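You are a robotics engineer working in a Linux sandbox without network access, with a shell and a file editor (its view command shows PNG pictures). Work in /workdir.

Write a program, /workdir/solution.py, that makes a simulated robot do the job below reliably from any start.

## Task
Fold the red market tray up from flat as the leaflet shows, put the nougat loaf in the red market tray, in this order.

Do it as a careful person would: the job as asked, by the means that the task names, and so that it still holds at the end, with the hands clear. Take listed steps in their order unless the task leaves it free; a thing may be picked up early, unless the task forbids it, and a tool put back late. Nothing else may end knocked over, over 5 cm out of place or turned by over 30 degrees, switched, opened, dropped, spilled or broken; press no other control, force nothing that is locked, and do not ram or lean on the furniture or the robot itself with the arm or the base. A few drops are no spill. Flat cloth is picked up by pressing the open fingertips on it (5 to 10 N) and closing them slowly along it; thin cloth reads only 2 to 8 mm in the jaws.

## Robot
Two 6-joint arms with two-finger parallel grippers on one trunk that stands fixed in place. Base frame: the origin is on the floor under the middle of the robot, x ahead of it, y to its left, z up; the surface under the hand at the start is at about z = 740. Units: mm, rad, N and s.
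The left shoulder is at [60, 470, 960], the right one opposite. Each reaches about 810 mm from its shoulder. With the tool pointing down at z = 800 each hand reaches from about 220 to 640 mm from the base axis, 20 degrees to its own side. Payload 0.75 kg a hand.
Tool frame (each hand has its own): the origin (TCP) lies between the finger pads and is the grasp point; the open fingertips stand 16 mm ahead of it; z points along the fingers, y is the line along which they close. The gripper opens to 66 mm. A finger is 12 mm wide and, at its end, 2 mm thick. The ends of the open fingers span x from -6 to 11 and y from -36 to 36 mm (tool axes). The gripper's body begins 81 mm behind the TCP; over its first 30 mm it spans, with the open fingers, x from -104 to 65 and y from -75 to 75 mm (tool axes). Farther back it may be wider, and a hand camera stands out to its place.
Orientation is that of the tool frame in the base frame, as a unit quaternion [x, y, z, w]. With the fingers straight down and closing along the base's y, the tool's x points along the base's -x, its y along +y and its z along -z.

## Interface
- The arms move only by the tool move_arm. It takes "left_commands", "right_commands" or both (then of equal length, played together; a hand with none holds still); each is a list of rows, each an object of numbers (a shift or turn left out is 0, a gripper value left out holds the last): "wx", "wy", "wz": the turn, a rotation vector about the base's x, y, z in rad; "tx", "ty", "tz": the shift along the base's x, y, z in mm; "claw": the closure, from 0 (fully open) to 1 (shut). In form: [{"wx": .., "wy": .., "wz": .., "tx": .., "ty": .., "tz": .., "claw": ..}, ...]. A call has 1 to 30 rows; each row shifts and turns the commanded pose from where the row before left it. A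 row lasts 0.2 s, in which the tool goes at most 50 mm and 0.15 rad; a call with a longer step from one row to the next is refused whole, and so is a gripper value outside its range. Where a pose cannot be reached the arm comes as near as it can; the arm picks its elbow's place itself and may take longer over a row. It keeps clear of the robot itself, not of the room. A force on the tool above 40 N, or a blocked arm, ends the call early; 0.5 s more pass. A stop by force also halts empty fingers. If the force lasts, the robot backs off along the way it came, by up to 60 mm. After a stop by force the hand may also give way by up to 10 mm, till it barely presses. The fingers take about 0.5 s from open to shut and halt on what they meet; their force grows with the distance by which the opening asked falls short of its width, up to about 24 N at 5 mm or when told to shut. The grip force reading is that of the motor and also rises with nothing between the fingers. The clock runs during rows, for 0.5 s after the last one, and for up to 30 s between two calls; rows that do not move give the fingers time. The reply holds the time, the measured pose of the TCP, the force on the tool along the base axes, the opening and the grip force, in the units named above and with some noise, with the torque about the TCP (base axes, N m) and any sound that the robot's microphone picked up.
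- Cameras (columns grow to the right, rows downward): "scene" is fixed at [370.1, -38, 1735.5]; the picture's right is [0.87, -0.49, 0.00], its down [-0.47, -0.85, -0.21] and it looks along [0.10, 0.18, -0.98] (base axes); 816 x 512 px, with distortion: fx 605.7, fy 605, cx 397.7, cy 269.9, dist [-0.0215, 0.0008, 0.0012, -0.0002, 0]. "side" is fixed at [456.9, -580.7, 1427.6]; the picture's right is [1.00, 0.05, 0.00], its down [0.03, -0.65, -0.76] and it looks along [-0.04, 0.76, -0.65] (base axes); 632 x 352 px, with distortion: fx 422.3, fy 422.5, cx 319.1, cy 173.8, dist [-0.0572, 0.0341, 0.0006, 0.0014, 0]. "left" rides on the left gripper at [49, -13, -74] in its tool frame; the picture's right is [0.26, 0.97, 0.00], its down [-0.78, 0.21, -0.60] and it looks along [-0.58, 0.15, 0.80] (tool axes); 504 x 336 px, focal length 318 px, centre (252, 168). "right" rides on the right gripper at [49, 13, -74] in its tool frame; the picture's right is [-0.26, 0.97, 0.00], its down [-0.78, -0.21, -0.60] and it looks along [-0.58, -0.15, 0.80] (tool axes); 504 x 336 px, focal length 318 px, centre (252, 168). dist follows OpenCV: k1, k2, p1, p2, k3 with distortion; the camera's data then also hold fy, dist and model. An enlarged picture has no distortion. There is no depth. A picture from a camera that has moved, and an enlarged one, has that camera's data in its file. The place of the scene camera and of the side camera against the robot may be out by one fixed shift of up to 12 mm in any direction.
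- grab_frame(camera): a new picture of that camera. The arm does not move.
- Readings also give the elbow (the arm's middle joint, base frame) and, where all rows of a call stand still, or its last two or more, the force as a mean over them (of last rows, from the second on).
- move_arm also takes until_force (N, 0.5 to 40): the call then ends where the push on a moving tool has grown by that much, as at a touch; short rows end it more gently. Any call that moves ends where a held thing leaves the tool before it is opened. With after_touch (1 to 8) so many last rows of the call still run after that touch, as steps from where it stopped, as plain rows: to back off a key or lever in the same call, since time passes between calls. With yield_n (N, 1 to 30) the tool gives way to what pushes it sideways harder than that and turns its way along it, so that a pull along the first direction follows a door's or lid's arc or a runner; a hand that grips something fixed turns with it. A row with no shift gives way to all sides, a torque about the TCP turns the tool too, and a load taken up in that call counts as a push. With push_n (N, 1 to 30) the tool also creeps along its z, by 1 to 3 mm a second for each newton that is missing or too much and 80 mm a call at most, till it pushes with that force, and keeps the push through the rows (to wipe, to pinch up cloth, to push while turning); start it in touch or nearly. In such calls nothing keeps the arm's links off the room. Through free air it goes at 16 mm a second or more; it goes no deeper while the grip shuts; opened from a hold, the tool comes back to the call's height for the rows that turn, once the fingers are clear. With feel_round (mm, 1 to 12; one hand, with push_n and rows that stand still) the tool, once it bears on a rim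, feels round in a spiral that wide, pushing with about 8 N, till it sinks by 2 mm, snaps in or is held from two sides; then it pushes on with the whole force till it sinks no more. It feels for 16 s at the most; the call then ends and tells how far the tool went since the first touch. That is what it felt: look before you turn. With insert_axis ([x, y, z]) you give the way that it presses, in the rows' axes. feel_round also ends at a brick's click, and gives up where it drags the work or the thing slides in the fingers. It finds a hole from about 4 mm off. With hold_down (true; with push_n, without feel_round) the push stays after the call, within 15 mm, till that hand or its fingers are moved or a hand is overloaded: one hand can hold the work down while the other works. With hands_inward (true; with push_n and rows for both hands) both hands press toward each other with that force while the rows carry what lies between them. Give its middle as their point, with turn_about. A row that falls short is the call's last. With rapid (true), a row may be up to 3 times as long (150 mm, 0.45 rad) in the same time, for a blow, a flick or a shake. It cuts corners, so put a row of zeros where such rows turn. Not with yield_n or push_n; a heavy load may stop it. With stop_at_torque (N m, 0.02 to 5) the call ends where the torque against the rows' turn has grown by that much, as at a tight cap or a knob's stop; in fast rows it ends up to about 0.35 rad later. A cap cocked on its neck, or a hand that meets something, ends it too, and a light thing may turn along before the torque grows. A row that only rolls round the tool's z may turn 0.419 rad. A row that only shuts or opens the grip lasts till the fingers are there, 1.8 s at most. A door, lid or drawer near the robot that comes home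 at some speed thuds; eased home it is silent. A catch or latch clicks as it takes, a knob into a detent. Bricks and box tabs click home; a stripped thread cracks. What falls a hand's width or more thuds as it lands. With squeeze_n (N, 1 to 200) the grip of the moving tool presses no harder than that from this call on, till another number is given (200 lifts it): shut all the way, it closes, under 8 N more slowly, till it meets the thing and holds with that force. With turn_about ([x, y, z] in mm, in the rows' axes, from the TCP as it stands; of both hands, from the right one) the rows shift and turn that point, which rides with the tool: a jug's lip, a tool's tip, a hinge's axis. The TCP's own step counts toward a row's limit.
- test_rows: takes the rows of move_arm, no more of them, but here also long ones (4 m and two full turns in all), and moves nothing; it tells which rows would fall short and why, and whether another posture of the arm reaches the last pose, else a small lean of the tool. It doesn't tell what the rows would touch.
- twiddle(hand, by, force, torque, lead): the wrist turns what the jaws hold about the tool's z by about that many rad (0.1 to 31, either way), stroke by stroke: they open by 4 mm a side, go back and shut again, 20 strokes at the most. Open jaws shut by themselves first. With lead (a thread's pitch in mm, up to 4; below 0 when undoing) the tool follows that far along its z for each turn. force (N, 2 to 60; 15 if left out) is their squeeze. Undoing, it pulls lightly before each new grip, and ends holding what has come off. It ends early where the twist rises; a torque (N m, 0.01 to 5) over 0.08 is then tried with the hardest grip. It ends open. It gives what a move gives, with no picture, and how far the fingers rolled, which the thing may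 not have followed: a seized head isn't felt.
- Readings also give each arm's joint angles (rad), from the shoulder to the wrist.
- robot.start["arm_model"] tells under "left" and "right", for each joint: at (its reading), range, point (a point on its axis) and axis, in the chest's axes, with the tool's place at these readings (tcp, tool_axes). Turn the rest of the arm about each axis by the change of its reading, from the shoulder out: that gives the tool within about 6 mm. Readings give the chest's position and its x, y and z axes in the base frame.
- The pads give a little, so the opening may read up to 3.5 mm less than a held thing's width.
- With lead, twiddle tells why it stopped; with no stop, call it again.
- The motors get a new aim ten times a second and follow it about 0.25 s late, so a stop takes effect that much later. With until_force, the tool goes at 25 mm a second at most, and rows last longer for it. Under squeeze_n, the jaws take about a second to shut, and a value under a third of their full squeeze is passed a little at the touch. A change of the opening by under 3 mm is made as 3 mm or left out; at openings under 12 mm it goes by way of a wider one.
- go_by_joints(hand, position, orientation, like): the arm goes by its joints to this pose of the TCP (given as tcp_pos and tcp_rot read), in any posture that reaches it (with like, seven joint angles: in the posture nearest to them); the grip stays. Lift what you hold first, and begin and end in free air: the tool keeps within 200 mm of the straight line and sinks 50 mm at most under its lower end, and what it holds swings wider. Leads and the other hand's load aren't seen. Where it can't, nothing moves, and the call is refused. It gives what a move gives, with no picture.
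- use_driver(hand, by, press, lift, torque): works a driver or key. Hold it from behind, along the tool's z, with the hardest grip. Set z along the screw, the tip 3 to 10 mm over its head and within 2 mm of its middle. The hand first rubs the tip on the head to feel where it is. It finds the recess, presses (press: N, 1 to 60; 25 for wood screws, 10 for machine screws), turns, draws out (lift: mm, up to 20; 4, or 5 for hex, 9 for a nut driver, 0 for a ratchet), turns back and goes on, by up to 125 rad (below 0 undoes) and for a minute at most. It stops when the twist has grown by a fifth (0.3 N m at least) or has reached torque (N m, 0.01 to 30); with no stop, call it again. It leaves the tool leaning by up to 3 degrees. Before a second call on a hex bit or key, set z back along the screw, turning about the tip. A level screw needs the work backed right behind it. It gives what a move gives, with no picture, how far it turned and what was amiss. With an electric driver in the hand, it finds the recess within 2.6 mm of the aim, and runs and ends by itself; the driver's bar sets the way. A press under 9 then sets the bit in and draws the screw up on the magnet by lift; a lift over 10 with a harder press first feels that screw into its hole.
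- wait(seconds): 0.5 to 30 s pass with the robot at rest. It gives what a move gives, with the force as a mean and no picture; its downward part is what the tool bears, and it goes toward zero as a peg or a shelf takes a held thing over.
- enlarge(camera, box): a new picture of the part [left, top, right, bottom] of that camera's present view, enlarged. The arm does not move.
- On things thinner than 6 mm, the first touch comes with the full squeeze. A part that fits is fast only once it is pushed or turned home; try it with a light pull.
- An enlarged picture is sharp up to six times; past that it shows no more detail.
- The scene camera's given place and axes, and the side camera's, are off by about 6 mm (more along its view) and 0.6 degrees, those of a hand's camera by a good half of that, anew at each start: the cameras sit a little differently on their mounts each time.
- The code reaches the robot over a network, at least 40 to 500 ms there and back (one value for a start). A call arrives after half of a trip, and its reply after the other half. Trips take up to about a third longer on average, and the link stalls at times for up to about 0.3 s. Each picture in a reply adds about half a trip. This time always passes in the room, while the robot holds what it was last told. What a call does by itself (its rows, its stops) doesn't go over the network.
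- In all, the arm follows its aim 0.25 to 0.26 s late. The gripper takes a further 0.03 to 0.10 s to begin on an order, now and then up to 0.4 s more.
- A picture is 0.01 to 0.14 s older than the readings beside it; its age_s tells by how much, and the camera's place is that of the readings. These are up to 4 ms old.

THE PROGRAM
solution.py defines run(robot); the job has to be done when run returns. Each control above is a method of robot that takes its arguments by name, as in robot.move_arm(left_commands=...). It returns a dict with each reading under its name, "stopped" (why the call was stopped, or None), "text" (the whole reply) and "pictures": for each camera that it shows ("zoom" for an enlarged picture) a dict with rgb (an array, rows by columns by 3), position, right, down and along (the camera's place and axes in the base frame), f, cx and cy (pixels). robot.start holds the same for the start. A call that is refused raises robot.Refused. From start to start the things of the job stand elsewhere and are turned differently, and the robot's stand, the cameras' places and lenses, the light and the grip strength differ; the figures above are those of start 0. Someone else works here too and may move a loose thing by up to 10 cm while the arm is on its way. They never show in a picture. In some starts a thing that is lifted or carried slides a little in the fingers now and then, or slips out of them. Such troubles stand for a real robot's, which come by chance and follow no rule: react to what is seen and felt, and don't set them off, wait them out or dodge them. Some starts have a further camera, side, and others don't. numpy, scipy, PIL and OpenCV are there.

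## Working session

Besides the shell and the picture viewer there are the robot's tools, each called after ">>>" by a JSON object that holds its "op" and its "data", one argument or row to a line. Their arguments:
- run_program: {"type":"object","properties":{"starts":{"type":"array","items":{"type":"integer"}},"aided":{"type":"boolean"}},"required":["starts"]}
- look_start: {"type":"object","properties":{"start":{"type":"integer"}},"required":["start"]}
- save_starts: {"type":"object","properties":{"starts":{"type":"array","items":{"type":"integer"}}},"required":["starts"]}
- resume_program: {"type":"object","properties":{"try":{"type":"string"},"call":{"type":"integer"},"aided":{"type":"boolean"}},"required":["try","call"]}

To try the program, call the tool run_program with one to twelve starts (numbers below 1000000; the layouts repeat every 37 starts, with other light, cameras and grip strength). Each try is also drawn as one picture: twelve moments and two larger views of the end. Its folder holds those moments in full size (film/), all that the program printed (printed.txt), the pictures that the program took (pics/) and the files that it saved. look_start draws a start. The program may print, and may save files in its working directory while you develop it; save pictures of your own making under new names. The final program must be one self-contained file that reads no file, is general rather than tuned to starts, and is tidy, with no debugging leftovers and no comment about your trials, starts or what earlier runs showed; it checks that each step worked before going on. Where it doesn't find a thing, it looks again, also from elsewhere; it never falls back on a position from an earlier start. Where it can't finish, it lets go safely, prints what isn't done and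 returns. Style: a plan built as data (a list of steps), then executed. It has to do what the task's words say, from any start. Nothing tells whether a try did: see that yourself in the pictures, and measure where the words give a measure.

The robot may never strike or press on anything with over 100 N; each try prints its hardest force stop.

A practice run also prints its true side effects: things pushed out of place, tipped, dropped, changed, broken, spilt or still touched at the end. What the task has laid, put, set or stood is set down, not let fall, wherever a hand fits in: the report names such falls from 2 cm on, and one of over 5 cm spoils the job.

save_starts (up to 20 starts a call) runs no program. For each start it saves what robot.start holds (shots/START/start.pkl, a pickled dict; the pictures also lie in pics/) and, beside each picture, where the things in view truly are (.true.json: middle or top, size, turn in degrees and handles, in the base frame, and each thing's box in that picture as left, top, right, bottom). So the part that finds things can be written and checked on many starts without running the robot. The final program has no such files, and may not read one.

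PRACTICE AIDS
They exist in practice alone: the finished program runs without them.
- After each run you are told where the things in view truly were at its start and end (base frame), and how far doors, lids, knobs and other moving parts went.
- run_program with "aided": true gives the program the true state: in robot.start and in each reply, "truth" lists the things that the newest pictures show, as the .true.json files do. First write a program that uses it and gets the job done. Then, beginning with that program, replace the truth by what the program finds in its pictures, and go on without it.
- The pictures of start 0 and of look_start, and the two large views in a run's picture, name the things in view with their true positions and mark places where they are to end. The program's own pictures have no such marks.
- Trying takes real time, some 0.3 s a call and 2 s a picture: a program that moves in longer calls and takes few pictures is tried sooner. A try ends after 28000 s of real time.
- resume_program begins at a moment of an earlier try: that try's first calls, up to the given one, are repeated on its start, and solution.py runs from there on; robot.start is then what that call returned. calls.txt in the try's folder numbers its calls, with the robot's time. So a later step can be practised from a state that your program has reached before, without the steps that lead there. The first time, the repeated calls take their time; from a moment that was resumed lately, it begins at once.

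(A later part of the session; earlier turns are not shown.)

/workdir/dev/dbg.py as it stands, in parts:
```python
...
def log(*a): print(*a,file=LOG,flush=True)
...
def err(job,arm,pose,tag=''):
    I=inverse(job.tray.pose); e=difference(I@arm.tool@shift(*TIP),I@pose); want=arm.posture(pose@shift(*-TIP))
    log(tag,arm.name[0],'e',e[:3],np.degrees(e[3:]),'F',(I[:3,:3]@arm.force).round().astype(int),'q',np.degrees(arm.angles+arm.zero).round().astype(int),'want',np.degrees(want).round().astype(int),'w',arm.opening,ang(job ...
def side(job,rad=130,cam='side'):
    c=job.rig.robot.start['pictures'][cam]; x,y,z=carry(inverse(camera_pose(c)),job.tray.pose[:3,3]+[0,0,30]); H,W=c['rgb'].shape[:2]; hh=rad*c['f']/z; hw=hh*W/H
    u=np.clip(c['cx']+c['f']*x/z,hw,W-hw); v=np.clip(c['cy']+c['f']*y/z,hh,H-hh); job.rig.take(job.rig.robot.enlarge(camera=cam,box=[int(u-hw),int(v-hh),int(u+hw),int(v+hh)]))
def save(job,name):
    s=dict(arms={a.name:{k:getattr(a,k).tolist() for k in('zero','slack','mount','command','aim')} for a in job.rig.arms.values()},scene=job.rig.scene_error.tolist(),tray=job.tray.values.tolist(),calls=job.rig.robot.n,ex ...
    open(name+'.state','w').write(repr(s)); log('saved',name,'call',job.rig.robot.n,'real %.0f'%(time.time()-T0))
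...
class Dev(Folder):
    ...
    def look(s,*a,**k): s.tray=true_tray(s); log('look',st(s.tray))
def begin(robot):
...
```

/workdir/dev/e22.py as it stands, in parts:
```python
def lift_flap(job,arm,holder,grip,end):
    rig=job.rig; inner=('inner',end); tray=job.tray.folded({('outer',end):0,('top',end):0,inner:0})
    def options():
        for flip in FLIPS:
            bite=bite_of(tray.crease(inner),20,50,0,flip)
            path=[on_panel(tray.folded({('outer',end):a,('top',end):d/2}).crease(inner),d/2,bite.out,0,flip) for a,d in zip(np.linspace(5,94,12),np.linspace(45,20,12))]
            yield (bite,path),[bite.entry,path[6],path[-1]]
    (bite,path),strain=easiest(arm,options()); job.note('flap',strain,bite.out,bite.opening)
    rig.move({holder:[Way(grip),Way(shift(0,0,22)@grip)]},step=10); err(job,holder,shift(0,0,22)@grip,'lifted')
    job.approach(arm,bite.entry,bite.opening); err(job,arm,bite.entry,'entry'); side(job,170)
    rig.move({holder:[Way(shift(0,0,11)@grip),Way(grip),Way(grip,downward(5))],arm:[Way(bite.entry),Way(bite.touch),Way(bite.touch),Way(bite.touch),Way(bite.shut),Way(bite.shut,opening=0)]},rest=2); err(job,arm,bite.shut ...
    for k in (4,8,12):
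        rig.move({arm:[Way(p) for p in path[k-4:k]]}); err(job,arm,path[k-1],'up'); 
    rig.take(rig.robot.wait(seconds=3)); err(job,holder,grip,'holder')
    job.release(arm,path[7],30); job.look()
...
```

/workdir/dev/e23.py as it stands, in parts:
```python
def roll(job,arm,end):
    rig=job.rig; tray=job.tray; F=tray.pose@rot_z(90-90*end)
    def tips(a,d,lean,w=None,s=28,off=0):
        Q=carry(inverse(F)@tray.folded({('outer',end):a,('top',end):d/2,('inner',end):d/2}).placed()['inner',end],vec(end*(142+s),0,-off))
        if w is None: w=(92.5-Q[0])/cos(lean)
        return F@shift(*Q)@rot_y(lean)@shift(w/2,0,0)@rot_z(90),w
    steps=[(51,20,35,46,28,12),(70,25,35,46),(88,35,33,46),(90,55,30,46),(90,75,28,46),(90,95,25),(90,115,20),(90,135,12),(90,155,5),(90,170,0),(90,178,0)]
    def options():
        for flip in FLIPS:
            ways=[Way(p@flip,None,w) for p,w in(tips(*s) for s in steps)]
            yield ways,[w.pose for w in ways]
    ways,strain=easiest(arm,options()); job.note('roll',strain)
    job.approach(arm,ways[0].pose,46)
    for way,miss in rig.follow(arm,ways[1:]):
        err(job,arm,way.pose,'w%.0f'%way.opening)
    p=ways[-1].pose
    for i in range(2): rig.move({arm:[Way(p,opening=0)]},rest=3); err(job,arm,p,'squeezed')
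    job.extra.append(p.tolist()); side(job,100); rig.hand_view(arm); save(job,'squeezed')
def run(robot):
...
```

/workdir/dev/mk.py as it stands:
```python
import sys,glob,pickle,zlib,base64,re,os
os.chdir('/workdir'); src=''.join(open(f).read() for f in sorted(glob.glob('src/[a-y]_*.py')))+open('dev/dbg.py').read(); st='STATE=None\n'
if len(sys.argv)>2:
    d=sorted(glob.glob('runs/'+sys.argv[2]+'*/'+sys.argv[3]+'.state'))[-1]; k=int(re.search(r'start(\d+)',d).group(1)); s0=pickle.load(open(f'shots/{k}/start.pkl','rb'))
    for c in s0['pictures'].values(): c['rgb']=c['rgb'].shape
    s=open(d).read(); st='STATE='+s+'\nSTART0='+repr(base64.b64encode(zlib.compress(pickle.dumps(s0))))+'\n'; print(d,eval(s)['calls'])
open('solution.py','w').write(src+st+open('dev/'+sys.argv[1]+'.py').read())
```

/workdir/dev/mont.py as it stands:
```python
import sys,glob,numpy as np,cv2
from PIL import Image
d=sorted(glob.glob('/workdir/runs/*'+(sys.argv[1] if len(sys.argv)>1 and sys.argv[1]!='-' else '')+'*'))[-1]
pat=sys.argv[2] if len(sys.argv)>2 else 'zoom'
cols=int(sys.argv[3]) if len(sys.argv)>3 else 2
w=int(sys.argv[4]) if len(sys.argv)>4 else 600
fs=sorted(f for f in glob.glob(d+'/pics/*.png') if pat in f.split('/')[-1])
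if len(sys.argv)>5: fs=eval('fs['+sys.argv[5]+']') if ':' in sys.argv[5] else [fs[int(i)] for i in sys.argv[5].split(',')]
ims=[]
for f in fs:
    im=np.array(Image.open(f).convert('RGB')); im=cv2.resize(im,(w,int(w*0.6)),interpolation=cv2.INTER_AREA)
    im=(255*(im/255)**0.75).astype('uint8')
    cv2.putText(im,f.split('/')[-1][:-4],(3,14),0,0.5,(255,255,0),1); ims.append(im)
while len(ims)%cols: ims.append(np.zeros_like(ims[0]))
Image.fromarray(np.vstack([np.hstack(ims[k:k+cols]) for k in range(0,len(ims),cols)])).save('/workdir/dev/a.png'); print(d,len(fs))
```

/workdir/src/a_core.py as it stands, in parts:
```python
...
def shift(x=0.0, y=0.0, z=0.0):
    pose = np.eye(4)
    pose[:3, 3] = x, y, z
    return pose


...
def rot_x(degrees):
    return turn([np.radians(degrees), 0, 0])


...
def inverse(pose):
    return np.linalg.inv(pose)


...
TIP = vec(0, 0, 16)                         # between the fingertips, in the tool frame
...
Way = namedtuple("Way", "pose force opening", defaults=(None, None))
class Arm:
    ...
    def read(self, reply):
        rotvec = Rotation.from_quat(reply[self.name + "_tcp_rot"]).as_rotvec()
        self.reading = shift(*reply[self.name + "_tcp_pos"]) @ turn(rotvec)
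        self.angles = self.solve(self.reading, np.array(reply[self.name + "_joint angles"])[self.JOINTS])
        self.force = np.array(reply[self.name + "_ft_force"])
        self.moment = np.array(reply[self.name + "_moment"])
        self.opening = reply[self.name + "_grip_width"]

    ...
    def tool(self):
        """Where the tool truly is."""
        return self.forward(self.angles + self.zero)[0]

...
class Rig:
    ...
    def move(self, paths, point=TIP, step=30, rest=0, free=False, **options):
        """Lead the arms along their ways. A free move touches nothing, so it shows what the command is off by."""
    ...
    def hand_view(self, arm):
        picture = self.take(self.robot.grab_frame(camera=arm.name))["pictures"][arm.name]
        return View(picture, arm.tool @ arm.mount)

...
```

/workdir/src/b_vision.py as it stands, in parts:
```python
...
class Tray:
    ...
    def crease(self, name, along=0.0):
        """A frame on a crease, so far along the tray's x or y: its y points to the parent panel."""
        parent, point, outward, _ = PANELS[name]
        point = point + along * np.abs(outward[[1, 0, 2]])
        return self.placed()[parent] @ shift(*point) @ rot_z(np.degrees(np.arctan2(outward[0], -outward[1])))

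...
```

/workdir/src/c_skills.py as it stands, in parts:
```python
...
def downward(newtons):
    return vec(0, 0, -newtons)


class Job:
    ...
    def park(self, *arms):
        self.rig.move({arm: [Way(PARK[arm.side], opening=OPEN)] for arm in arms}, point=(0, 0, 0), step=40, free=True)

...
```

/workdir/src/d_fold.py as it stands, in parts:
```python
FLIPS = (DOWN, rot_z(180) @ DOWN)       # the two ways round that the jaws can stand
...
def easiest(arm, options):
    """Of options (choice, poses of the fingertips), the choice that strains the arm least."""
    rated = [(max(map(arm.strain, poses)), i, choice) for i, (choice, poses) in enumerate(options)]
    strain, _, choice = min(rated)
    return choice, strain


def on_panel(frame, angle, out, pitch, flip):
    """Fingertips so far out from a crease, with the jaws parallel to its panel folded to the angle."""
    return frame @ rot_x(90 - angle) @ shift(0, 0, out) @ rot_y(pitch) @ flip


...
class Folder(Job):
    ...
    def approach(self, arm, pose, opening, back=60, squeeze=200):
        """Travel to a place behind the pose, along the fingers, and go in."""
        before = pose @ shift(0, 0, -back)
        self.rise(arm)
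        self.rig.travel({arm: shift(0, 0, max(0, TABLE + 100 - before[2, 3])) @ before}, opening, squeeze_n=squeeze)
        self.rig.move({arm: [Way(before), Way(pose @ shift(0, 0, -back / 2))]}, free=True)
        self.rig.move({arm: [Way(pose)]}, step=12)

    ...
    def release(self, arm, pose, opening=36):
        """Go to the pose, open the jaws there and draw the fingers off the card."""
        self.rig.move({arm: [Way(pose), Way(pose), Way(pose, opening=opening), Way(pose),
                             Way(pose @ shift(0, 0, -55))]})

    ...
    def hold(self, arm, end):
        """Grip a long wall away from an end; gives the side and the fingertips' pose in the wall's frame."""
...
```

```bash
cd /workdir; dev/L | sed 's/ q \[.*want \[[^]]*\]//' | cut -c1-220 | tail -n +7;  python3 dev/mont.py - png 2 600 -2:
```

```text
w46 l e [-1.6 -2.9 -1.7] [-0.2 -0.1 -0. ] F [-2 -4  1] w 45.8 @379,120/-93 w+=71 e-+=91 w-=87 e+-=10 e--=90 o-=90 t-=6 i-=28
w46 l e [-1.  -0.3 -0.7] [0.  0.1 0.2] F [-3 -5  2] w 45.8 @379,120/-93 w+=71 e-+=91 w-=87 e+-=10 e--=90 o-=90 t-=6 i-=28
w46 l e [-1.1  0.7 -0.6] [-0.2 -0.   0.1] F [-3 -5  3] w 45.6 @379,120/-93 w+=71 e-+=92 w-=87 e+-=10 e--=90 o-=91 t-=15 i-=43
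w46 l e [-1.4  1.1  1.3] [ 0.2 -0.1  0.1] F [-3 -5  2] w 45.8 @379,120/-93 w+=71 e-+=93 w-=87 e+-=10 e--=90 o-=91 t-=23 i-=50
w37 l e [-0.7  0.4  0.3] [-0.1  0.2  0. ] F [-3 -3  3] w 36.8 @379,120/-93 w+=71 e-+=93 w-=87 e+-=10 e--=90 o-=90 t-=26 i-=69
w34 l e [-0.6  0.4  0.7] [ 0.3 -0.2  0.4] F [-5 -6  4] w 34.0 @380,120/-93 w+=71 e-+=93 w-=87 e+-=10 e--=90 o-=90 t-=24 i-=89
w27 l e [0.1 1.5 2.2] [ 0.1  0.  -0.1] F [-4 -2  8] w 27.4 @380,119/-93 w+=71 e-+=91 w-=87 e+-=10 e--=90 o-=90 t-=19 i-=110
w19 l e [1.7 2.4 4.7] [ 0.6 -0.4  0.2] F [-5 -5 15] w 21.6 @380,119/-94 w+=71 e-+=90 w-=87 e+-=10 e--=90 o-=90 t-=25 i-=116
w19 l e [1.6 2.4 4.6] [ 0.4 -0.3  0.2] F [-4 -2 18] w 21.3 @380,119/-94 w+=72 e-+=90 w-=87 e+-=10 e--=90 o-=90 t-=26 i-=115
w19 l e [1.3 2.8 3.7] [ 0.4 -0.4 -0.4] F [-2  1 20] w 21.0 @380,119/-94 w+=72 e-+=90 w-=87 e+-=10 e--=90 o-=90 t-=28 i-=116
w12 l e [1.3 2.4 2.9] [ 0.6  0.  -0.1] F [-4 -2 18] w 14.4 @380,119/-94 w+=73 e-+=90 w-=87 e+-=10 e--=90 o-=90 t-=38 i-=122
w12 l e [0.9 1.9 1.4] [ 0.2 -0.2 -0. ] F [5 9 8] w 13.9 @380,119/-93 w+=73 e-+=90 w-=87 e+-=10 e--=90 o-=90 t-=41 i-=121
   TEXT 219 stopped in row 1 (left hand): the held thing left the tool; the commanded pose is now the measured one
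w8 l e [-1.9 -2.3  0.8] [-0.2 -0.   0.3] F [2 3 3] w 8.5 @378,121/-92 w+=75 e-+=90 w-=87 e+-=10 e--=90 o-=90 t-=48 i-=125
   TEXT 221 stopped in row 1 (left hand): the held thing left the tool; the commanded pose is now the measured one
squeezed l e [-1.9  2.7  2.1] [ 0.5 -0.  -0.3] F [-4 -4  0] w 5.6 @380,120/-94 w+=76 e-+=90 w-=87 e+-=10 e--=90 o-=90 t-=52 i-=127 tilt1
squeezed l e [-1.8  3.1  2.2] [ 0.5 -0.  -0.3] F [-5 -4  1] w 5.5 @381,119/-94 w+=77 e-+=90 w-=87 e+-=10 e--=90 o-=90 t-=53 i-=126 tilt1
saved squeezed call 225 real 34
tilt l e [-2.1  3.1  1.5] [ 0.4 -0.1  0. ] F [-5 -4  2] w 5.3 @381,119/-94 w+=78 e-+=90 w-=87 e+-=10 e--=90 o-=90 t-=56 i-=124
tilt l e [-2.2  2.8  1.1] [ 0.3 -0.6  0.2] F [-5 -4  6] w 6.0 @381,119/-93 w+=79 e-+=90 w-=87 e+-=10 e--=90 o-=90 t-=58 i-=122
tilt l e [-2.5  3.3  0.1] [-0.3 -1.2  0.8] F [-9 -7 12] w 7.4 @381,119/-94 w+=80 e-+=90 w-=87 e+-=10 e--=90 o-=90 t-=59 i-=121
look @380,120/-93 w+=75 e-+=76 w-=87 e+-=10 e--=85 o-=51 t-=31 i-=73
/workdir/runs/039_start1 2
```

View /workdir/dev/a.png

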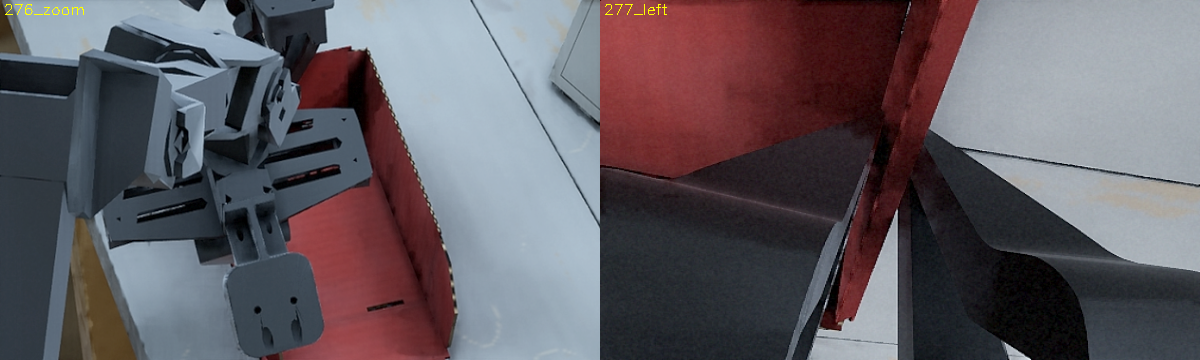

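```bash
cd /workdir
cat > dev/e24.py <<'E'
def run(robot):
    job=begin(robot); rig,arm=job.rig,job.left; job.look(); R=job.right
    p=arm.tool@shift(*TIP)
    for dz,f in ((1,12),(2,18),(3,22),(5,22),(7,22),(9,22),(12,22)):
        q=shift(0,0,-dz)@p; ok=rig.move({arm:[Way(q,downward(f))]},rest=2); err(job,arm,p,'down%d'%dz)
        if not ok: break
    job.release(arm,arm.tool@shift(*TIP),20); job.look()
E
python3 dev/mk.py e24 039 squeezed
```

```text
runs/039_start1/squeezed.state 225
```

>>> {"op": "resume_program", "data": {
  "try": "runs/039_start1",
  "call": 225,
  "aided": true
}}

```text
start 1: the program ran to its end; ended at 556 s after 8 calls; force stops 0; side effects: market tray front is still touched; picture: runs/040_start1/film.png
truly, at the start (base frame, mm): red market tray middle [423.0, 8.0, 741.0], turned 100.0 degrees; nougat loaf middle [489.0, -341.0, 757.0], turned -178.0 degrees; red market tray inside top [419.0, 7.0, 742.0], turned 100.0 degrees; red market tray right back ear middle [331.0, 104.0, 741.0], turned to 0.0 degrees (shut 90.0, open 0.0); red market tray right outer wall middle [403.0, 121.0, 741.0], turned to 0.0 degrees (shut 90.0, open 0.0); red market tray right wall top middle [398.0, 146.0, 741.0], turned to -0.0 degrees (shut 90.0, open 0.0); red market tray right inner wall middle [394.0, 171.0, 741.0], turned to -0.0 degrees (shut 90.0, open 0.0); red market tray back wall middle [348.0, -5.0, 741.0], turned to -0.0 degrees (shut 90.0, open 0.0); red market tray right front ear middle [476.0, 130.0, 741.0], turned to 0.0 degrees (shut 90.0, open 0.0); red market tray front wall middle [497.0, 21.0, 741.0], turned to -0.0 degrees (shut 90.0, open 0.0); red market tray left back ear middle [370.0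, -114.0, 741.0], turned to 0.0 degrees (shut 90.0, open 0.0); red market tray left inner wall middle [452.0, -155.0, 741.0], turned to -0.0 degrees (shut 90.0, open 0.0); red market tray left wall top middle [448.0, -130.0, 741.0], turned to -0.0 degrees (shut 90.0, open 0.0); red market tray left outer wall middle [443.0, -105.0, 741.0], turned to 0.0 degrees (shut 90.0, open 0.0); red market tray left front ear middle [515.0, -88.0, 741.0], turned to -0.0 degrees (shut 90.0, open 0.0); leaflet middle [714.0, 13.0, 873.0], turned -74.0 degrees
truly, at the end (base frame, mm): red market tray middle [380.0, 120.0, 741.0], turned -93.0 degrees; nougat loaf middle [489.0, -341.0, 757.0], turned -178.0 degrees; red market tray inside top [384.0, 120.0, 742.0], turned -93.0 degrees; red market tray left inner wall middle [386.0, 219.0, 793.0], turned to 73.2 degrees (shut 90.0, open 0.0); red market tray front wall middle [327.0, 123.0, 765.0], turned to 86.9 degrees (shut 90.0, open 0.0); red market tray left wall top middle [387.0, 240.0, 781.0], turned to 31.9 degrees (shut 90.0, open 0.0); red market tray left back ear middle [422.0, 212.0, 769.0], turned to 75.9 degrees (shut 90.0, open 0.0); red market tray left outer wall middle [386.0, 225.0, 760.0], turned to 51.4 degrees (shut 90.0, open 0.0); red market tray left front ear middle [354.0, 212.0, 765.0], turned to 84.7 degrees (shut 90.0, open 0.0); red market tray right outer wall middle [374.0, 6.0, 741.0], turned to 0.4 degrees (shut 90.0, open 0.0); red market tray right wall top middle [373.0, -20.0, 741.0], turned to 0.8 degrees (shut 90.0, open 0.0); red market tray back wall middle [438.0, 117.0, 764.0], turned to 75.2 degrees (shut 90.0, open 0.0); red market tray right back ear middle [432.0, 6.0, 762.0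], turned to 0.3 degrees (shut 90.0, open 0.0); red market tray right inner wall middle [371.0, -45.0, 742.0], turned to 0.3 degrees (shut 90.0, open 0.0); leaflet middle [714.0, 14.0, 873.0], turned -74.0 degrees
truly, parts that move: red market tray right back ear turns from 90 (shut) to 0 (open) degrees: 0 at the start, 0 to 0.3 on the way, 0.3 at the end; red market tray right outer wall turns from 90 (shut) to 0 (open) degrees: 0 at the start, 0 to 0.6 on the way, 0.4 at the end; red market tray right wall top turns from 90 (shut) to 0 (open) degrees: -0 at the start, -0 to 0.8 on the way, 0.8 at the end; red market tray right inner wall turns from 90 (shut) to 0 (open) degrees: -0 at the start, -0 to 0.3 on the way, 0.3 at the end; red market tray back wall turns from 90 (shut) to 0 (open) degrees: -0 at the start, -0 to 81.5 on the way, 75.2 at the end; red market tray right front ear turns from 90 (shut) to 0 (open) degrees: 0 at the start, 0 to 9.8 on the way, 9.8 at the end; red market tray front wall turns from 90 (shut) to 0 (open) degrees: -0 at the start, -0 to 87.2 on the way, 86.9 at the end; red market tray left back ear turns from 90 (shut) to 0 (open) degrees: 0 at the start, 0 to 92.7 on the way, 75.9 at the end
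```

```bash
cd /workdir; dev/L | sed 's/ q \[.*want \[[^]]*\]//' | cut -c1-220
```

```text
runs/040_start1/
look @381,119/-94 w+=77 e-+=90 w-=87 e+-=10 e--=90 o-=90 t-=53 i-=126
down1 l e [ 0.6  1.6 -1.6] [ 0.2 -0.2 -0.5] F [-1 -2  9] w 5.0 @382,118/-94 w+=78 e-+=90 w-=87 e+-=10 e--=90 o-=90 t-=54 i-=125
down2 l e [ 0.7  1.5 -1.8] [ 0.2 -0.1 -0.4] F [ 1  0 15] w 5.0 @382,118/-94 w+=79 e-+=90 w-=87 e+-=10 e--=90 o-=90 t-=56 i-=124
down3 l e [ 0.7  1.6 -2.1] [ 0.4 -0.2 -0.6] F [-2 -4 22] w 5.0 @382,118/-94 w+=80 e-+=90 w-=87 e+-=10 e--=90 o-=90 t-=57 i-=123
down5 l e [ 0.7  1.7 -2.2] [ 0.4 -0.2 -0.4] F [-1 -1 25] w 5.0 @382,118/-94 w+=80 e-+=90 w-=87 e+-=10 e--=90 o-=90 t-=58 i-=121
down7 l e [ 0.7  1.8 -2.4] [ 0.4 -0.2 -0.4] F [-1 -1 32] w 5.0 @382,118/-94 w+=81 e-+=90 w-=87 e+-=10 e--=90 o-=90 t-=58 i-=121
down9 l e [ 0.8  2.  -2.4] [ 0.5 -0.3 -0.4] F [-2 -4 33] w 5.0 @382,118/-94 w+=82 e-+=90 w-=87 e+-=10 e--=90 o-=90 t-=58 i-=121
down12 l e [ 0.9  2.2 -2.5] [ 0.5 -0.3 -0.4] F [-2 -4 37] w 5.0 @382,118/-94 w+=82 e-+=90 w-=87 e+-=10 e--=90 o-=90 t-=59 i-=121
look @380,120/-93 w+=75 e-+=76 w-=87 e+-=10 e--=85 o-=52 t-=32 i-=73
```

```bash
cd /workdir; cat > dev/e24.py <<'E'
def run(robot):
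    job=begin(robot); rig,arm=job.rig,job.left; job.look(); R=job.right
    p=arm.tool@shift(*TIP)
    for sq in (5,9,13,17):
        p=arm.tool@shift(*TIP)
        rig.move({arm:[Way(p,downward(5),0)]},rest=4,squeeze_n=sq); log('squeeze',sq,rig.reply['left_gripper_force'])
        for dz,f in ((1,min(22,2*sq)),(4,min(24,2.5*sq)),(7,min(24,2.5*sq))):
            q=shift(0,0,-dz)@p; ok=rig.move({arm:[Way(q,downward(f))]},rest=2); err(job,arm,p,'down%d'%dz)
            if not ok or (arm.tool@shift(*TIP))[2,3]<p[2,3]-3: break
    job.release(arm,arm.tool@shift(*TIP),20); job.look()
E
python3 dev/mk.py e24 039 squeezed
```

```text
runs/039_start1/squeezed.state 225
```

>>> {"op": "resume_program", "data": {
  "try": "runs/039_start1",
  "call": 225,
  "aided": true
}}

```text
start 1: the program ran to its end; ended at 566 s after 14 calls; force stops 0; side effects: market tray front is still touched; picture: runs/041_start1/film.png
truly, at the start (base frame, mm): red market tray middle [423.0, 8.0, 741.0], turned 100.0 degrees; nougat loaf middle [489.0, -341.0, 757.0], turned -178.0 degrees; red market tray inside top [419.0, 7.0, 742.0], turned 100.0 degrees; red market tray right back ear middle [331.0, 104.0, 741.0], turned to 0.0 degrees (shut 90.0, open 0.0); red market tray right outer wall middle [403.0, 121.0, 741.0], turned to 0.0 degrees (shut 90.0, open 0.0); red market tray right wall top middle [398.0, 146.0, 741.0], turned to -0.0 degrees (shut 90.0, open 0.0); red market tray right inner wall middle [394.0, 171.0, 741.0], turned to -0.0 degrees (shut 90.0, open 0.0); red market tray back wall middle [348.0, -5.0, 741.0], turned to -0.0 degrees (shut 90.0, open 0.0); red market tray right front ear middle [476.0, 130.0, 741.0], turned to 0.0 degrees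 (shut 90.0, open 0.0); red market tray front wall middle [497.0, 21.0, 741.0], turned to -0.0 degrees (shut 90.0, open 0.0); red market tray left back ear middle [370.0, -114.0, 741.0], turned to 0.0 degrees (shut 90.0, open 0.0); red market tray left inner wall middle [452.0, -155.0, 741.0], turned to -0.0 degrees (shut 90.0, open 0.0); red market tray left wall top middle [448.0, -130.0, 741.0], turned to -0.0 degrees (shut 90.0, open 0.0); red market tray left outer wall middle [443.0, -105.0, 741.0], turned to 0.0 degrees (shut 90.0, open 0.0); red market tray left front ear middle [515.0, -88.0, 741.0], turned to -0.0 degrees (shut 90.0, open 0.0); leaflet middle [714.0, 13.0, 873.0], turned -74.0 degrees
truly, at the end (base frame, mm): red market tray middle [379.0, 121.0, 741.0], turned -93.0 degrees; nougat loaf middle [489.0, -341.0, 757.0], turned -178.0 degrees; red market tray inside top [383.0, 121.0, 742.0], turned -93.0 degrees; red market tray left inner wall middle [385.0, 220.0, 791.0], turned to 73.2 degrees (shut 90.0, open 0.0); red market tray left wall top middle [386.0, 241.0, 780.0], turned to 33.3 degrees (shut 90.0, open 0.0); red market tray front wall middle [326.0, 124.0, 765.0], turned to 86.7 degrees (shut 90.0, open 0.0); red market tray left back ear middle [421.0, 213.0, 768.0], turned to 75.9 degrees (shut 90.0, open 0.0); red market tray left outer wall middle [385.0, 226.0, 760.0], turned to 51.4 degrees (shut 90.0, open 0.0); red market tray left front ear middle [353.0, 213.0, 764.0], turned to 84.5 degrees (shut 90.0, open 0.0); red market tray right outer wall middle [373.0, 6.0, 741.0], turned to 0.4 degrees (shut 90.0, open 0.0); red market tray right wall top middle [372.0, -19.0, 742.0], turned to 0.8 degrees (shut 90.0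, open 0.0); red market tray back wall middle [437.0, 118.0, 764.0], turned to 75.2 degrees (shut 90.0, open 0.0); red market tray right back ear middle [431.0, 7.0, 762.0], turned to 0.3 degrees (shut 90.0, open 0.0); red market tray right inner wall middle [371.0, -45.0, 742.0], turned to 0.3 degrees (shut 90.0, open 0.0); leaflet middle [714.0, 14.0, 873.0], turned -74.0 degrees
truly, parts that move: red market tray right back ear turns from 90 (shut) to 0 (open) degrees: 0 at the start, 0 to 0.3 on the way, 0.3 at the end; red market tray right outer wall turns from 90 (shut) to 0 (open) degrees: 0 at the start, 0 to 0.6 on the way, 0.4 at the end; red market tray right wall top turns from 90 (shut) to 0 (open) degrees: -0 at the start, -0 to 0.8 on the way, 0.8 at the end; red market tray right inner wall turns from 90 (shut) to 0 (open) degrees: -0 at the start, -0 to 0.3 on the way, 0.3 at the end; red market tray back wall turns from 90 (shut) to 0 (open) degrees: -0 at the start, -0 to 81.8 on the way, 75.2 at the end; red market tray right front ear turns from 90 (shut) to 0 (open) degrees: 0 at the start, 0 to 0 on the way, 0 at the end; red market tray front wall turns from 90 (shut) to 0 (open) degrees: -0 at the start, -0 to 87.4 on the way, 86.7 at the end; red market tray left back ear turns from 90 (shut) to 0 (open) degrees: 0 at the start, 0 to 90.4 on the way, 75.9 at the end
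```

```bash
cd /workdir; dev/L | sed 's/ q \[.*want \[[^]]*\]//' | cut -c1-220
```

```text
runs/041_start1/
look @381,119/-94 w+=77 e-+=90 w-=87 e--=90 o-=90 t-=53 i-=126
squeeze 5 7.1
down1 l e [ 0.9  1.5 -1.5] [ 0.4 -0.2 -0.6] F [ 1 -1  6] w 6.6 @382,119/-94 w+=79 e-+=90 w-=87 e--=90 o-=90 t-=55 i-=122
down4 l e [ 0.7  0.9 -4.8] [ 0.1 -0.1 -0.3] F [1 1 8] w 6.4 @382,119/-94 w+=80 e-+=90 w-=87 e--=90 o-=90 t-=58 i-=121
squeeze 9 8.2
down1 l e [-0.1  0.7 -2.6] [ 0.1  0.1 -0.1] F [ 1  1 12] w 5.9 @382,118/-94 w+=81 e-+=90 w-=87 e--=90 o-=90 t-=58 i-=122
down4 l e [-0.2 -0.4 -7.5] [-0.1  0.  -0.1] F [ 3  3 11] w 5.9 @382,118/-94 w+=82 e-+=90 w-=87 e--=90 o-=90 t-=58 i-=122
squeeze 13 12.8
down1 l e [-0.4 -1.2 -2.6] [-0.2 -0.  -0.2] F [ 1  2 16] w 5.7 @381,119/-94 w+=82 e-+=90 w-=87 e--=90 o-=90 t-=58 i-=122
down4 l e [-0.6 -1.8 -7.5] [-0.3 -0.   0. ] F [ 3  2 16] w 5.7 @381,119/-94 w+=82 e-+=90 w-=87 e--=90 o-=90 t-=59 i-=121
squeeze 17 16.0
down1 l e [ 0.2 -0.  -0.9] [ 0.1 -0.1  0. ] F [ 2  1 20] w 5.5 @381,119/-94 w+=82 e-+=90 w-=87 e--=90 o-=90 t-=60 i-=120
down4 l e [ 0.3  0.3 -1.5] [ 0.1 -0.2  0. ] F [ 1  2 28] w 5.5 @381,119/-94 w+=82 e-+=90 w-=87 e--=90 o-=90 t-=61 i-=119
down7 l e [ 0.3  0.3 -1.6] [ 0.1 -0.2  0. ] F [-1 -3 32] w 5.5 @381,119/-94 w+=82 e-+=90 w-=87 e--=90 o-=90 t-=61 i-=119
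look @379,121/-93 w+=75 e-+=76 w-=87 e--=85 o-=52 t-=33 i-=73
```

```bash
cd /workdir
python3 - <<'E'
a=open('dev/e22.py').read(); b=open('dev/e23.py').read()
a=a[:a.index('def run')].replace("; side(job,170)","").replace("0,0,22","0,0,30").replace("0,0,11","0,0,15"); b=b[:b.index('def run')].replace("job.extra.append(p.tolist()); side(job,100); rig.hand_view(arm); save(job,'squeezed')","job.extra=job.extra[:2]+[p.tolist()]")
open('dev/flap.py','w').write(a+b)
open('dev/e25.py','w').write(a+b+'''
def run(robot):
    job=begin(robot); rig,arm=job.rig,job.left; job.look(); R=job.right
    for i in range(2): job.park(arm)
    sd,grip=job.hold(R,-1); job.look(); job.extra=[sd,grip.tolist()]
    lift_flap(job,arm,R,grip,-1)
    roll(job,arm,-1); save(job,'squeezed')
    p=arm.tool@shift(*TIP)
    rig.move({arm:[Way(p,downward(5),0)]},rest=4,squeeze_n=13)
    for dz,f in ((1,22),(4,24)):
        q=shift(0,0,-dz)@p; ok=rig.move({arm:[Way(q,downward(f))]},rest=2); err(job,arm,p,'down%d'%dz)
    job.release(arm,arm.tool@shift(*TIP),20); job.look()
''')
E
python3 dev/mk.py e25 034 walls
```

```text
runs/034_start1/walls.state 154
```

>>> {"op": "resume_program", "data": {
  "try": "runs/034_start1",
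  "call": 154,
  "aided": true
}}

```text
start 1: the program ran to its end; ended at 457 s after 37 calls; force stops 0; side effects: market tray back is still touched; picture: runs/042_start1/film.png
truly, at the start (base frame, mm): red market tray middle [423.0, 8.0, 741.0], turned 100.0 degrees; nougat loaf middle [489.0, -341.0, 757.0], turned -178.0 degrees; red market tray inside top [419.0, 7.0, 742.0], turned 100.0 degrees; red market tray right back ear middle [331.0, 104.0, 741.0], turned to 0.0 degrees (shut 90.0, open 0.0); red market tray right outer wall middle [403.0, 121.0, 741.0], turned to 0.0 degrees (shut 90.0, open 0.0); red market tray right wall top middle [398.0, 146.0, 741.0], turned to -0.0 degrees (shut 90.0, open 0.0); red market tray right inner wall middle [394.0, 171.0, 741.0], turned to -0.0 degrees (shut 90.0, open 0.0); red market tray back wall middle [348.0, -5.0, 741.0], turned to -0.0 degrees (shut 90.0, open 0.0); red market tray right front ear middle [476.0, 130.0, 741.0], turned to 0.0 degrees (shut 90.0, open 0.0); red market tray front wall middle [497.0, 21.0, 741.0], turned to -0.0 degrees (shut 90.0, open 0.0); red market tray left back ear middle [370.0, -114.0, 741.0], turned to 0.0 degrees (shut 90.0, open 0.0); red market tray left inner wall middle [452.0, -155.0, 741.0], turned to -0.0 degrees (shut 90.0, open 0.0); red market tray left wall top middle [448.0, -130.0, 741.0], turned to -0.0 degrees (shut 90.0, open 0.0); red market tray left outer wall middle [443.0, -105.0, 741.0], turned to 0.0 degrees (shut 90.0, open 0.0); red market tray left front ear middle [515.0, -88.0, 741.0], turned to -0.0 degrees (shut 90.0, open 0.0); leaflet middle [714.0, 13.0, 873.0], turned -74.0 degrees
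truly, at the end (base frame, mm): red market tray middle [379.0, 119.0, 741.0], turned -91.0 degrees; nougat loaf middle [489.0, -341.0, 757.0], turned -178.0 degrees; red market tray inside top [383.0, 119.0, 742.0], turned -91.0 degrees; red market tray right back ear middle [433.0, 7.0, 762.0], turned to 0.3 degrees (shut 90.0, open 0.0); red market tray back wall middle [437.0, 117.0, 764.0], turned to 76.1 degrees (shut 90.0, open 0.0); red market tray left outer wall middle [382.0, 233.0, 741.0], turned to 0.0 degrees (shut 90.0, open 0.0); red market tray left inner wall middle [383.0, 273.0, 763.0], turned to 16.2 degrees (shut 90.0, open 0.0); red market tray left back ear middle [438.0, 228.0, 763.0], turned to 4.6 degrees (shut 90.0, open 0.0); red market tray left front ear middle [320.0, 231.0, 760.0], turned to -0.7 degrees (shut 90.0, open 0.0); red market tray left wall top middle [383.0, 258.0, 743.0], turned to 40.3 degrees (shut 90.0, open 0.0); red market tray right outer wall middle [376.0, 4.0, 741.0], turned to 1.0 degrees (shut 90.0, open 0.0); red market tray right wall top middle [375.0, -22.0, 742.0], turned to 1.1 degrees (shut 90.0, open 0.0); red market tray front wall middle [316.0, 120.0, 762.0], turned to 62.2 degrees (shut 90.0, open 0.0); red market tray right inner wall middle [375.0, -47.0, 743.0], turned to 0.2 degrees (shut 90.0, open 0.0); red market tray right front ear middle [318.0, 10.0, 762.0], turned to 10.7 degrees (shut 90.0, open 0.0); leaflet middle [714.0, 14.0, 873.0], turned -74.0 degrees
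truly, parts that move: red market tray right back ear turns from 90 (shut) to 0 (open) degrees: 0 at the start, 0 to 0.5 on the way, 0.3 at the end; red market tray right outer wall turns from 90 (shut) to 0 (open) degrees: 0 at the start, 0 to 2.3 on the way, 1 at the end; red market tray right wall top turns from 90 (shut) to 0 (open) degrees: -0 at the start, -0 to 5.3 on the way, 1.1 at the end; red market tray right inner wall turns from 90 (shut) to 0 (open) degrees: -0 at the start, -0 to 0.2 on the way, 0.2 at the end; red market tray back wall turns from 90 (shut) to 0 (open) degrees: -0 at the start, -0 to 76.5 on the way, 76.1 at the end; red market tray right front ear turns from 90 (shut) to 0 (open) degrees: 0 at the start, 0 to 10.7 on the way, 10.7 at the end; red market tray front wall turns from 90 (shut) to 0 (open) degrees: -0 at the start, -0 to 62.2 on the way, 62.2 at the end; red market tray left back ear turns from 90 (shut) to 0 (open) degrees: 0 at the start, 0 to 7.4 on the way, 4.6 at the end
```

```bash
cd /workdir; dev/L | sed 's/ q \[.*want \[[^]]*\]//; s/@[^ ]* //' | cut -c1-200
```

```text
runs/042_start1/
look w+=74 e-+=5 w-=62
hold 1.47 1 [-0.2 -0.8 -0.6] | w+=74 e-+=5 w-=62
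look w+=75 e-+=5 w-=62 e+-=11
flap 0.35 25.28 33.36 | w+=75 e-+=5 w-=62 e+-=11
lifted r e [ 1.1  0.2 -3.7] [-0.4 -0.5 -0.2] F [-9  9 -4] w 0.8 w+=65 e-+=5 w-=62 e+-=11 tilt9
entry l e [-0.4  0.7  0.7] [-0.1 -0.   0.2] F [ 0 -3  2] w 33.7 w+=65 e-+=5 w-=62 e+-=11 tilt9
shut l e [1.7 2.  4.8] [-0.1 -1.2  0.4] F [-2 -5 15] w 5.5 w+=76 e-+=5 w-=62 e+-=11 i-=29
up l e [-6.4 -1.1 -4.6] [-0.9  0.3  1. ] F [ -1   0 -11] w 0.8 w+=75 e-+=6 w-=62 e+-=11 o+=2 t+=2 o-=4 t-=34 i-=28 tilt3
up l e [-21.8   3.1  -7.3] [-1.   1.3  1.6] F [-11  -5  -5] w 1.0 w+=74 e-+=7 w-=62 e+-=11 o+=2 t+=4 o-=4 t-=71 i-=13 tilt7
up l e [-38.   13.5  -4.7] [-1.1  2.5  2.8] F [-21  -7  -4] w 0.8 w+=75 e-+=7 w-=62 e+-=11 o+=2 t+=5 o-=4 t-=65 i-=40 tilt9
holder r e [11.9 21.2  9.8] [ 2.3 -0.1 -0.3] F [13 -5 19] w 2.0 w+=75 e-+=6 w-=62 e+-=11 o+=2 t+=5 o-=4 t-=75 i-=31 tilt9
look w+=76 e-+=6 w-=62 e+-=11 t-=40 i-=18
roll 0.62 | w+=76 e-+=6 w-=62 e+-=11 t-=40 i-=18
w46 l e [-2.5 -0.  -0.3] [ 0.   0.  -0.2] F [ 0 -1 -4] w 46.1 w+=76 e-+=6 w-=62 e+-=11 o-=3 t-=60 i-=24
w46 l e [ 2.2 -0.6 -2. ] [-0.1  0.1 -0.3] F [-2 -4  2] w 46.1 w+=76 e-+=4 w-=62 e+-=11 t-=41 i-=16
w46 l e [-0.7  1.8 -1.2] [0.2 0.1 0.1] F [ 3  5 -4] w 46.1 w+=76 e-+=4 w-=62 e+-=11 t-=40 i-=16
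w46 l e [ 1.1 -1.9  0.7] [-0.1 -0.3  0.1] F [-2 -3  2] w 46.1 w+=76 e-+=4 w-=62 e+-=11 t-=40 i-=16
w46 l e [-0.3 -1.1  0.7] [ 0.1  0.  -0.1] F [-3 -4  2] w 46.1 w+=76 e-+=4 w-=62 e+-=11 t-=40 i-=16
w37 l e [-0.3  0.4  0.2] [-0.2  0.  -0.2] F [-1 -4  4] w 37.0 w+=76 e-+=4 w-=62 e+-=11 t-=40 i-=16
w34 l e [0.2 0.3 1.2] [0.2 0.3 0.1] F [-2 -4  2] w 34.0 w+=76 e-+=4 w-=62 e+-=11 t-=40 i-=16
w27 l e [1.2 0.4 0.5] [-0.  -0.2  0. ] F [-3 -4  2] w 27.0 w+=76 e-+=4 w-=62 e+-=11 t-=40 i-=16
w19 l e [-0.3  0.7  0.2] [-0.1  0.  -0.1] F [-3 -4  1] w 19.0 w+=76 e-+=4 w-=62 e+-=11 t-=40 i-=16
w12 l e [-0.7  0.6  0.9] [ 0.1 -0.  -0. ] F [-4 -4  0] w 12.0 w+=76 e-+=4 w-=62 e+-=11 t-=40 i-=16
w8 l e [-1.7 -0.8 -0.9] [ 0.   0.3 -0.3] F [1 1 1] w 8.1 w+=76 e-+=4 w-=62 e+-=11 t-=40 i-=16
squeezed l e [-2.4 -0.8 -0.7] [ 0.   0.4 -0.5] F [ 0  1 -1] w 0.0 w+=76 e-+=4 w-=62 e+-=11 t-=40 i-=16
squeezed l e [-2.4 -0.8 -0.7] [ 0.   0.4 -0.6] F [ 1  0 -1] w 0.0 w+=76 e-+=4 w-=62 e+-=11 t-=40 i-=16
saved squeezed call 187 real 47
down1 l e [-11.1 -12.1 -17.9] [-2.3  2.  -0.5] F [2 2 4] w 0.0 w+=76 e-+=4 w-=62 e+-=11 t-=40 i-=16
down4 l e [-11.1 -11.9 -18.2] [-2.3  1.9 -0.5] F [-1 -2 19] w 0.0 w+=76 e-+=5 w-=62 e+-=11 t-=40 i-=16
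look w+=76 e-+=5 w-=62 e+-=11 t-=40 i-=16
```

```bash
cd /workdir
cat > dev/e24.py <<'E'
def run(robot):
    job=begin(robot); rig,arm=job.rig,job.left; job.look(); R=job.right
    p=arm.tool@shift(*TIP)
    rig.move({arm:[Way(p,downward(3),0)]},rest=4,squeeze_n=6)
    g=R.tool@shift(*TIP); job.release(R,g,24); job.look()
    wall=('wall',1); fr=job.tray.crease(wall,70)
    def options():
        for flip in FLIPS:
            for pitch in (30,40,48):
                ps=[on_panel(fr,a,28,-pitch,flip) for a in (job.tray[wall],91)]
                yield ps,ps
    ps,strain=easiest(R,options()); log('far',strain)
    job.approach(R,ps[0],26); rig.move({R:[Way(ps[0],opening=0)]*3+[Way(ps[1])]},rest=3); err(job,R,ps[1],'upright')
    save(job,'far')
    for sq in (6,12):
      p=arm.tool@shift(*TIP); rig.move({arm:[Way(p,downward(3),0)]},rest=4,squeeze_n=sq)
      for dz,f in ((1,sq*1.7),(4,sq*2)):
        q=shift(0,0,-dz)@p; ok=rig.move({arm:[Way(q,downward(f))]},rest=2); err(job,arm,p,'down%d'%dz)
    side(job,100)
    job.release(arm,arm.tool@shift(*TIP),20); job.look()
E
python3 dev/mk.py e24 039 squeezed
```

```text
runs/039_start1/squeezed.state 225
```

>>> {"op": "resume_program", "data": {
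  "try": "runs/039_start1",
  "call": 225,
  "aided": true
}}

```text
start 1: the program ran to its end; ended at 579 s after 16 calls; force stops 0; side effects: market tray back is still touched; picture: runs/043_start1/film.png
truly, at the start (base frame, mm): red market tray middle [423.0, 8.0, 741.0], turned 100.0 degrees; nougat loaf middle [489.0, -341.0, 757.0], turned -178.0 degrees; red market tray inside top [419.0, 7.0, 742.0], turned 100.0 degrees; red market tray right back ear middle [331.0, 104.0, 741.0], turned to 0.0 degrees (shut 90.0, open 0.0); red market tray right outer wall middle [403.0, 121.0, 741.0], turned to 0.0 degrees (shut 90.0, open 0.0); red market tray right wall top middle [398.0, 146.0, 741.0], turned to -0.0 degrees (shut 90.0, open 0.0); red market tray right inner wall middle [394.0, 171.0, 741.0], turned to -0.0 degrees (shut 90.0, open 0.0); red market tray back wall middle [348.0, -5.0, 741.0], turned to -0.0 degrees (shut 90.0, open 0.0); red market tray right front ear middle [476.0, 130.0, 741.0], turned to 0.0 degrees (shut 90.0, open 0.0); red market tray front wall middle [497.0, 21.0, 741.0], turned to -0.0 degrees (shut 90.0, open 0.0); red market tray left back ear middle [370.0, -114.0, 741.0], turned to 0.0 degrees (shut 90.0, open 0.0); red market tray left inner wall middle [452.0, -155.0, 741.0], turned to -0.0 degrees (shut 90.0, open 0.0); red market tray left wall top middle [448.0, -130.0, 741.0], turned to -0.0 degrees (shut 90.0, open 0.0); red market tray left outer wall middle [443.0, -105.0, 741.0], turned to 0.0 degrees (shut 90.0, open 0.0); red market tray left front ear middle [515.0, -88.0, 741.0], turned to -0.0 degrees (shut 90.0, open 0.0); leaflet middle [714.0, 13.0, 873.0], turned -74.0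 degrees
truly, at the end (base frame, mm): red market tray middle [389.0, 120.0, 742.0], turned -95.0 degrees; nougat loaf middle [489.0, -341.0, 757.0], turned -178.0 degrees; red market tray inside top [393.0, 120.0, 743.0], turned -95.0 degrees; red market tray right back ear middle [431.0, 6.0, 764.0], turned to 0.3 degrees (shut 90.0, open 0.0); red market tray left inner wall middle [396.0, 220.0, 794.0], turned to 73.2 degrees (shut 90.0, open 0.0); red market tray left wall top middle [398.0, 241.0, 782.0], turned to 31.3 degrees (shut 90.0, open 0.0); red market tray left back ear middle [425.0, 207.0, 765.0], turned to 87.2 degrees (shut 90.0, open 0.0); red market tray left outer wall middle [397.0, 226.0, 761.0], turned to 51.2 degrees (shut 90.0, open 0.0); red market tray right outer wall middle [379.0, 6.0, 742.0], turned to 0.6 degrees (shut 90.0, open 0.0); red market tray left front ear middle [360.0, 216.0, 768.0], turned to 77.0 degrees (shut 90.0, open 0.0); red market tray right wall top middle [377.0, -19.0, 742.0], turned to 0.8 degrees (shut 90.0, open 0.0); red market tray back wall middle [440.0, 116.0, 767.0], turned to 90.0 degrees (shut 90.0, open 0.0); red market tray right inner wall middle [375.0, -45.0, 743.0], turned to 0.3 degrees (shut 90.0, open 0.0); red market tray right front ear middle [326.0, 15.0, 763.0], turned to 9.9 degrees (shut 90.0, open 0.0); red market tray front wall middle [331.0, 125.0, 764.0], turned to 76.9 degrees (shut 90.0, open 0.0); leaflet middle [714.0, 14.0, 873.0], turned -74.0 degrees
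truly, parts that move: red market tray right back ear turns from 90 (shut) to 0 (open) degrees: 0 at the start, 0 to 0.3 on the way, 0.3 at the end; red market tray right outer wall turns from 90 (shut) to 0 (open) degrees: 0 at the start, 0 to 0.7 on the way, 0.6 at the end; red market tray right wall top turns from 90 (shut) to 0 (open) degrees: -0 at the start, -0 to 0.8 on the way, 0.8 at the end; red market tray right inner wall turns from 90 (shut) to 0 (open) degrees: -0 at the start, -0 to 0.3 on the way, 0.3 at the end; red market tray back wall turns from 90 (shut) to 0 (open) degrees: -0 at the start, -0 to 90.5 on the way, 90 at the end; red market tray right front ear turns from 90 (shut) to 0 (open) degrees: 0 at the start, 0 to 9.9 on the way, 9.9 at the end; red market tray front wall turns from 90 (shut) to 0 (open) degrees: -0 at the start, -0 to 87.5 on the way, 76.9 at the end; red market tray left back ear turns from 90 (shut) to 0 (open) degrees: 0 at the start, 0 to 90.4 on the way, 87.2 at the end
```

```bash
cd /workdir; dev/L | sed 's/ q \[.*want \[[^]]*\]//; s/@[^ ]* //' | cut -c1-200
```

```text
runs/043_start1/
look w+=77 e-+=90 w-=87 e--=90 o-=90 t-=53 i-=126
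look w+=80 e-+=90 w-=82 e--=90 o-=90 t-=56 i-=122
far 0.7258055878168232
upright r e [-0.9  1.6  2.7] [ 0.   0.3 -0.3] F [-3  2 -2] w 1.0 w+=89 e-+=90 w-=82 e--=90 o-=90 t-=56 i-=124 tilt1
saved far call 233 real 21
down1 l e [-0.3  2.1 -1.4] [ 0.2 -0.1 -0.5] F [-1 -1  6] w 5.7 w+=90 e-+=90 w-=82 e--=90 o-=90 t-=55 i-=124
down4 l e [-0.3  2.1 -3.2] [ 0.2 -0.1 -0.3] F [1 0 8] w 5.9 w+=90 e-+=90 w-=82 e--=90 o-=90 t-=55 i-=124
down1 l e [-0.1  1.7 -1.8] [ 0.1 -0.1 -0.6] F [ 2  2 16] w 5.6 w+=90 e-+=90 w-=82 e--=90 o-=90 t-=56 i-=124
down4 l e [-0.4  0.8 -5.3] [-0.1 -0.  -0.7] F [ 3  3 16] w 5.7 w+=90 e-+=90 w-=82 e--=90 o-=90 t-=56 i-=123
look w+=90 e-+=87 w-=77 e+-=10 e--=77 o-=51 t-=31 i-=73
```

```bash
cd /workdir; python3 - <<'E'
s=open('dev/e24.py').read()
s=s.replace("    rig.move({arm:[Way(p,downward(3),0)]},rest=4,squeeze_n=6)\n","""    g=R.tool@shift(*TIP); fr=job.tray.crease(('wall',-1)); rig.move({R:[Way(fr@rot_x(-5)@inverse(fr)@g,downward(3))]},rest=2); job.look()
""").replace("(6,12)","(16,10,5)").replace("sq*1.7","sq*1.4").replace("sq*2","min(24,sq*2)").replace("job.tray[wall],91","job.tray[wall],94")
open('dev/e24.py','w').write(s)
E
python3 dev/mk.py e24 039 squeezed
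```

```text
runs/039_start1/squeezed.state 225
```

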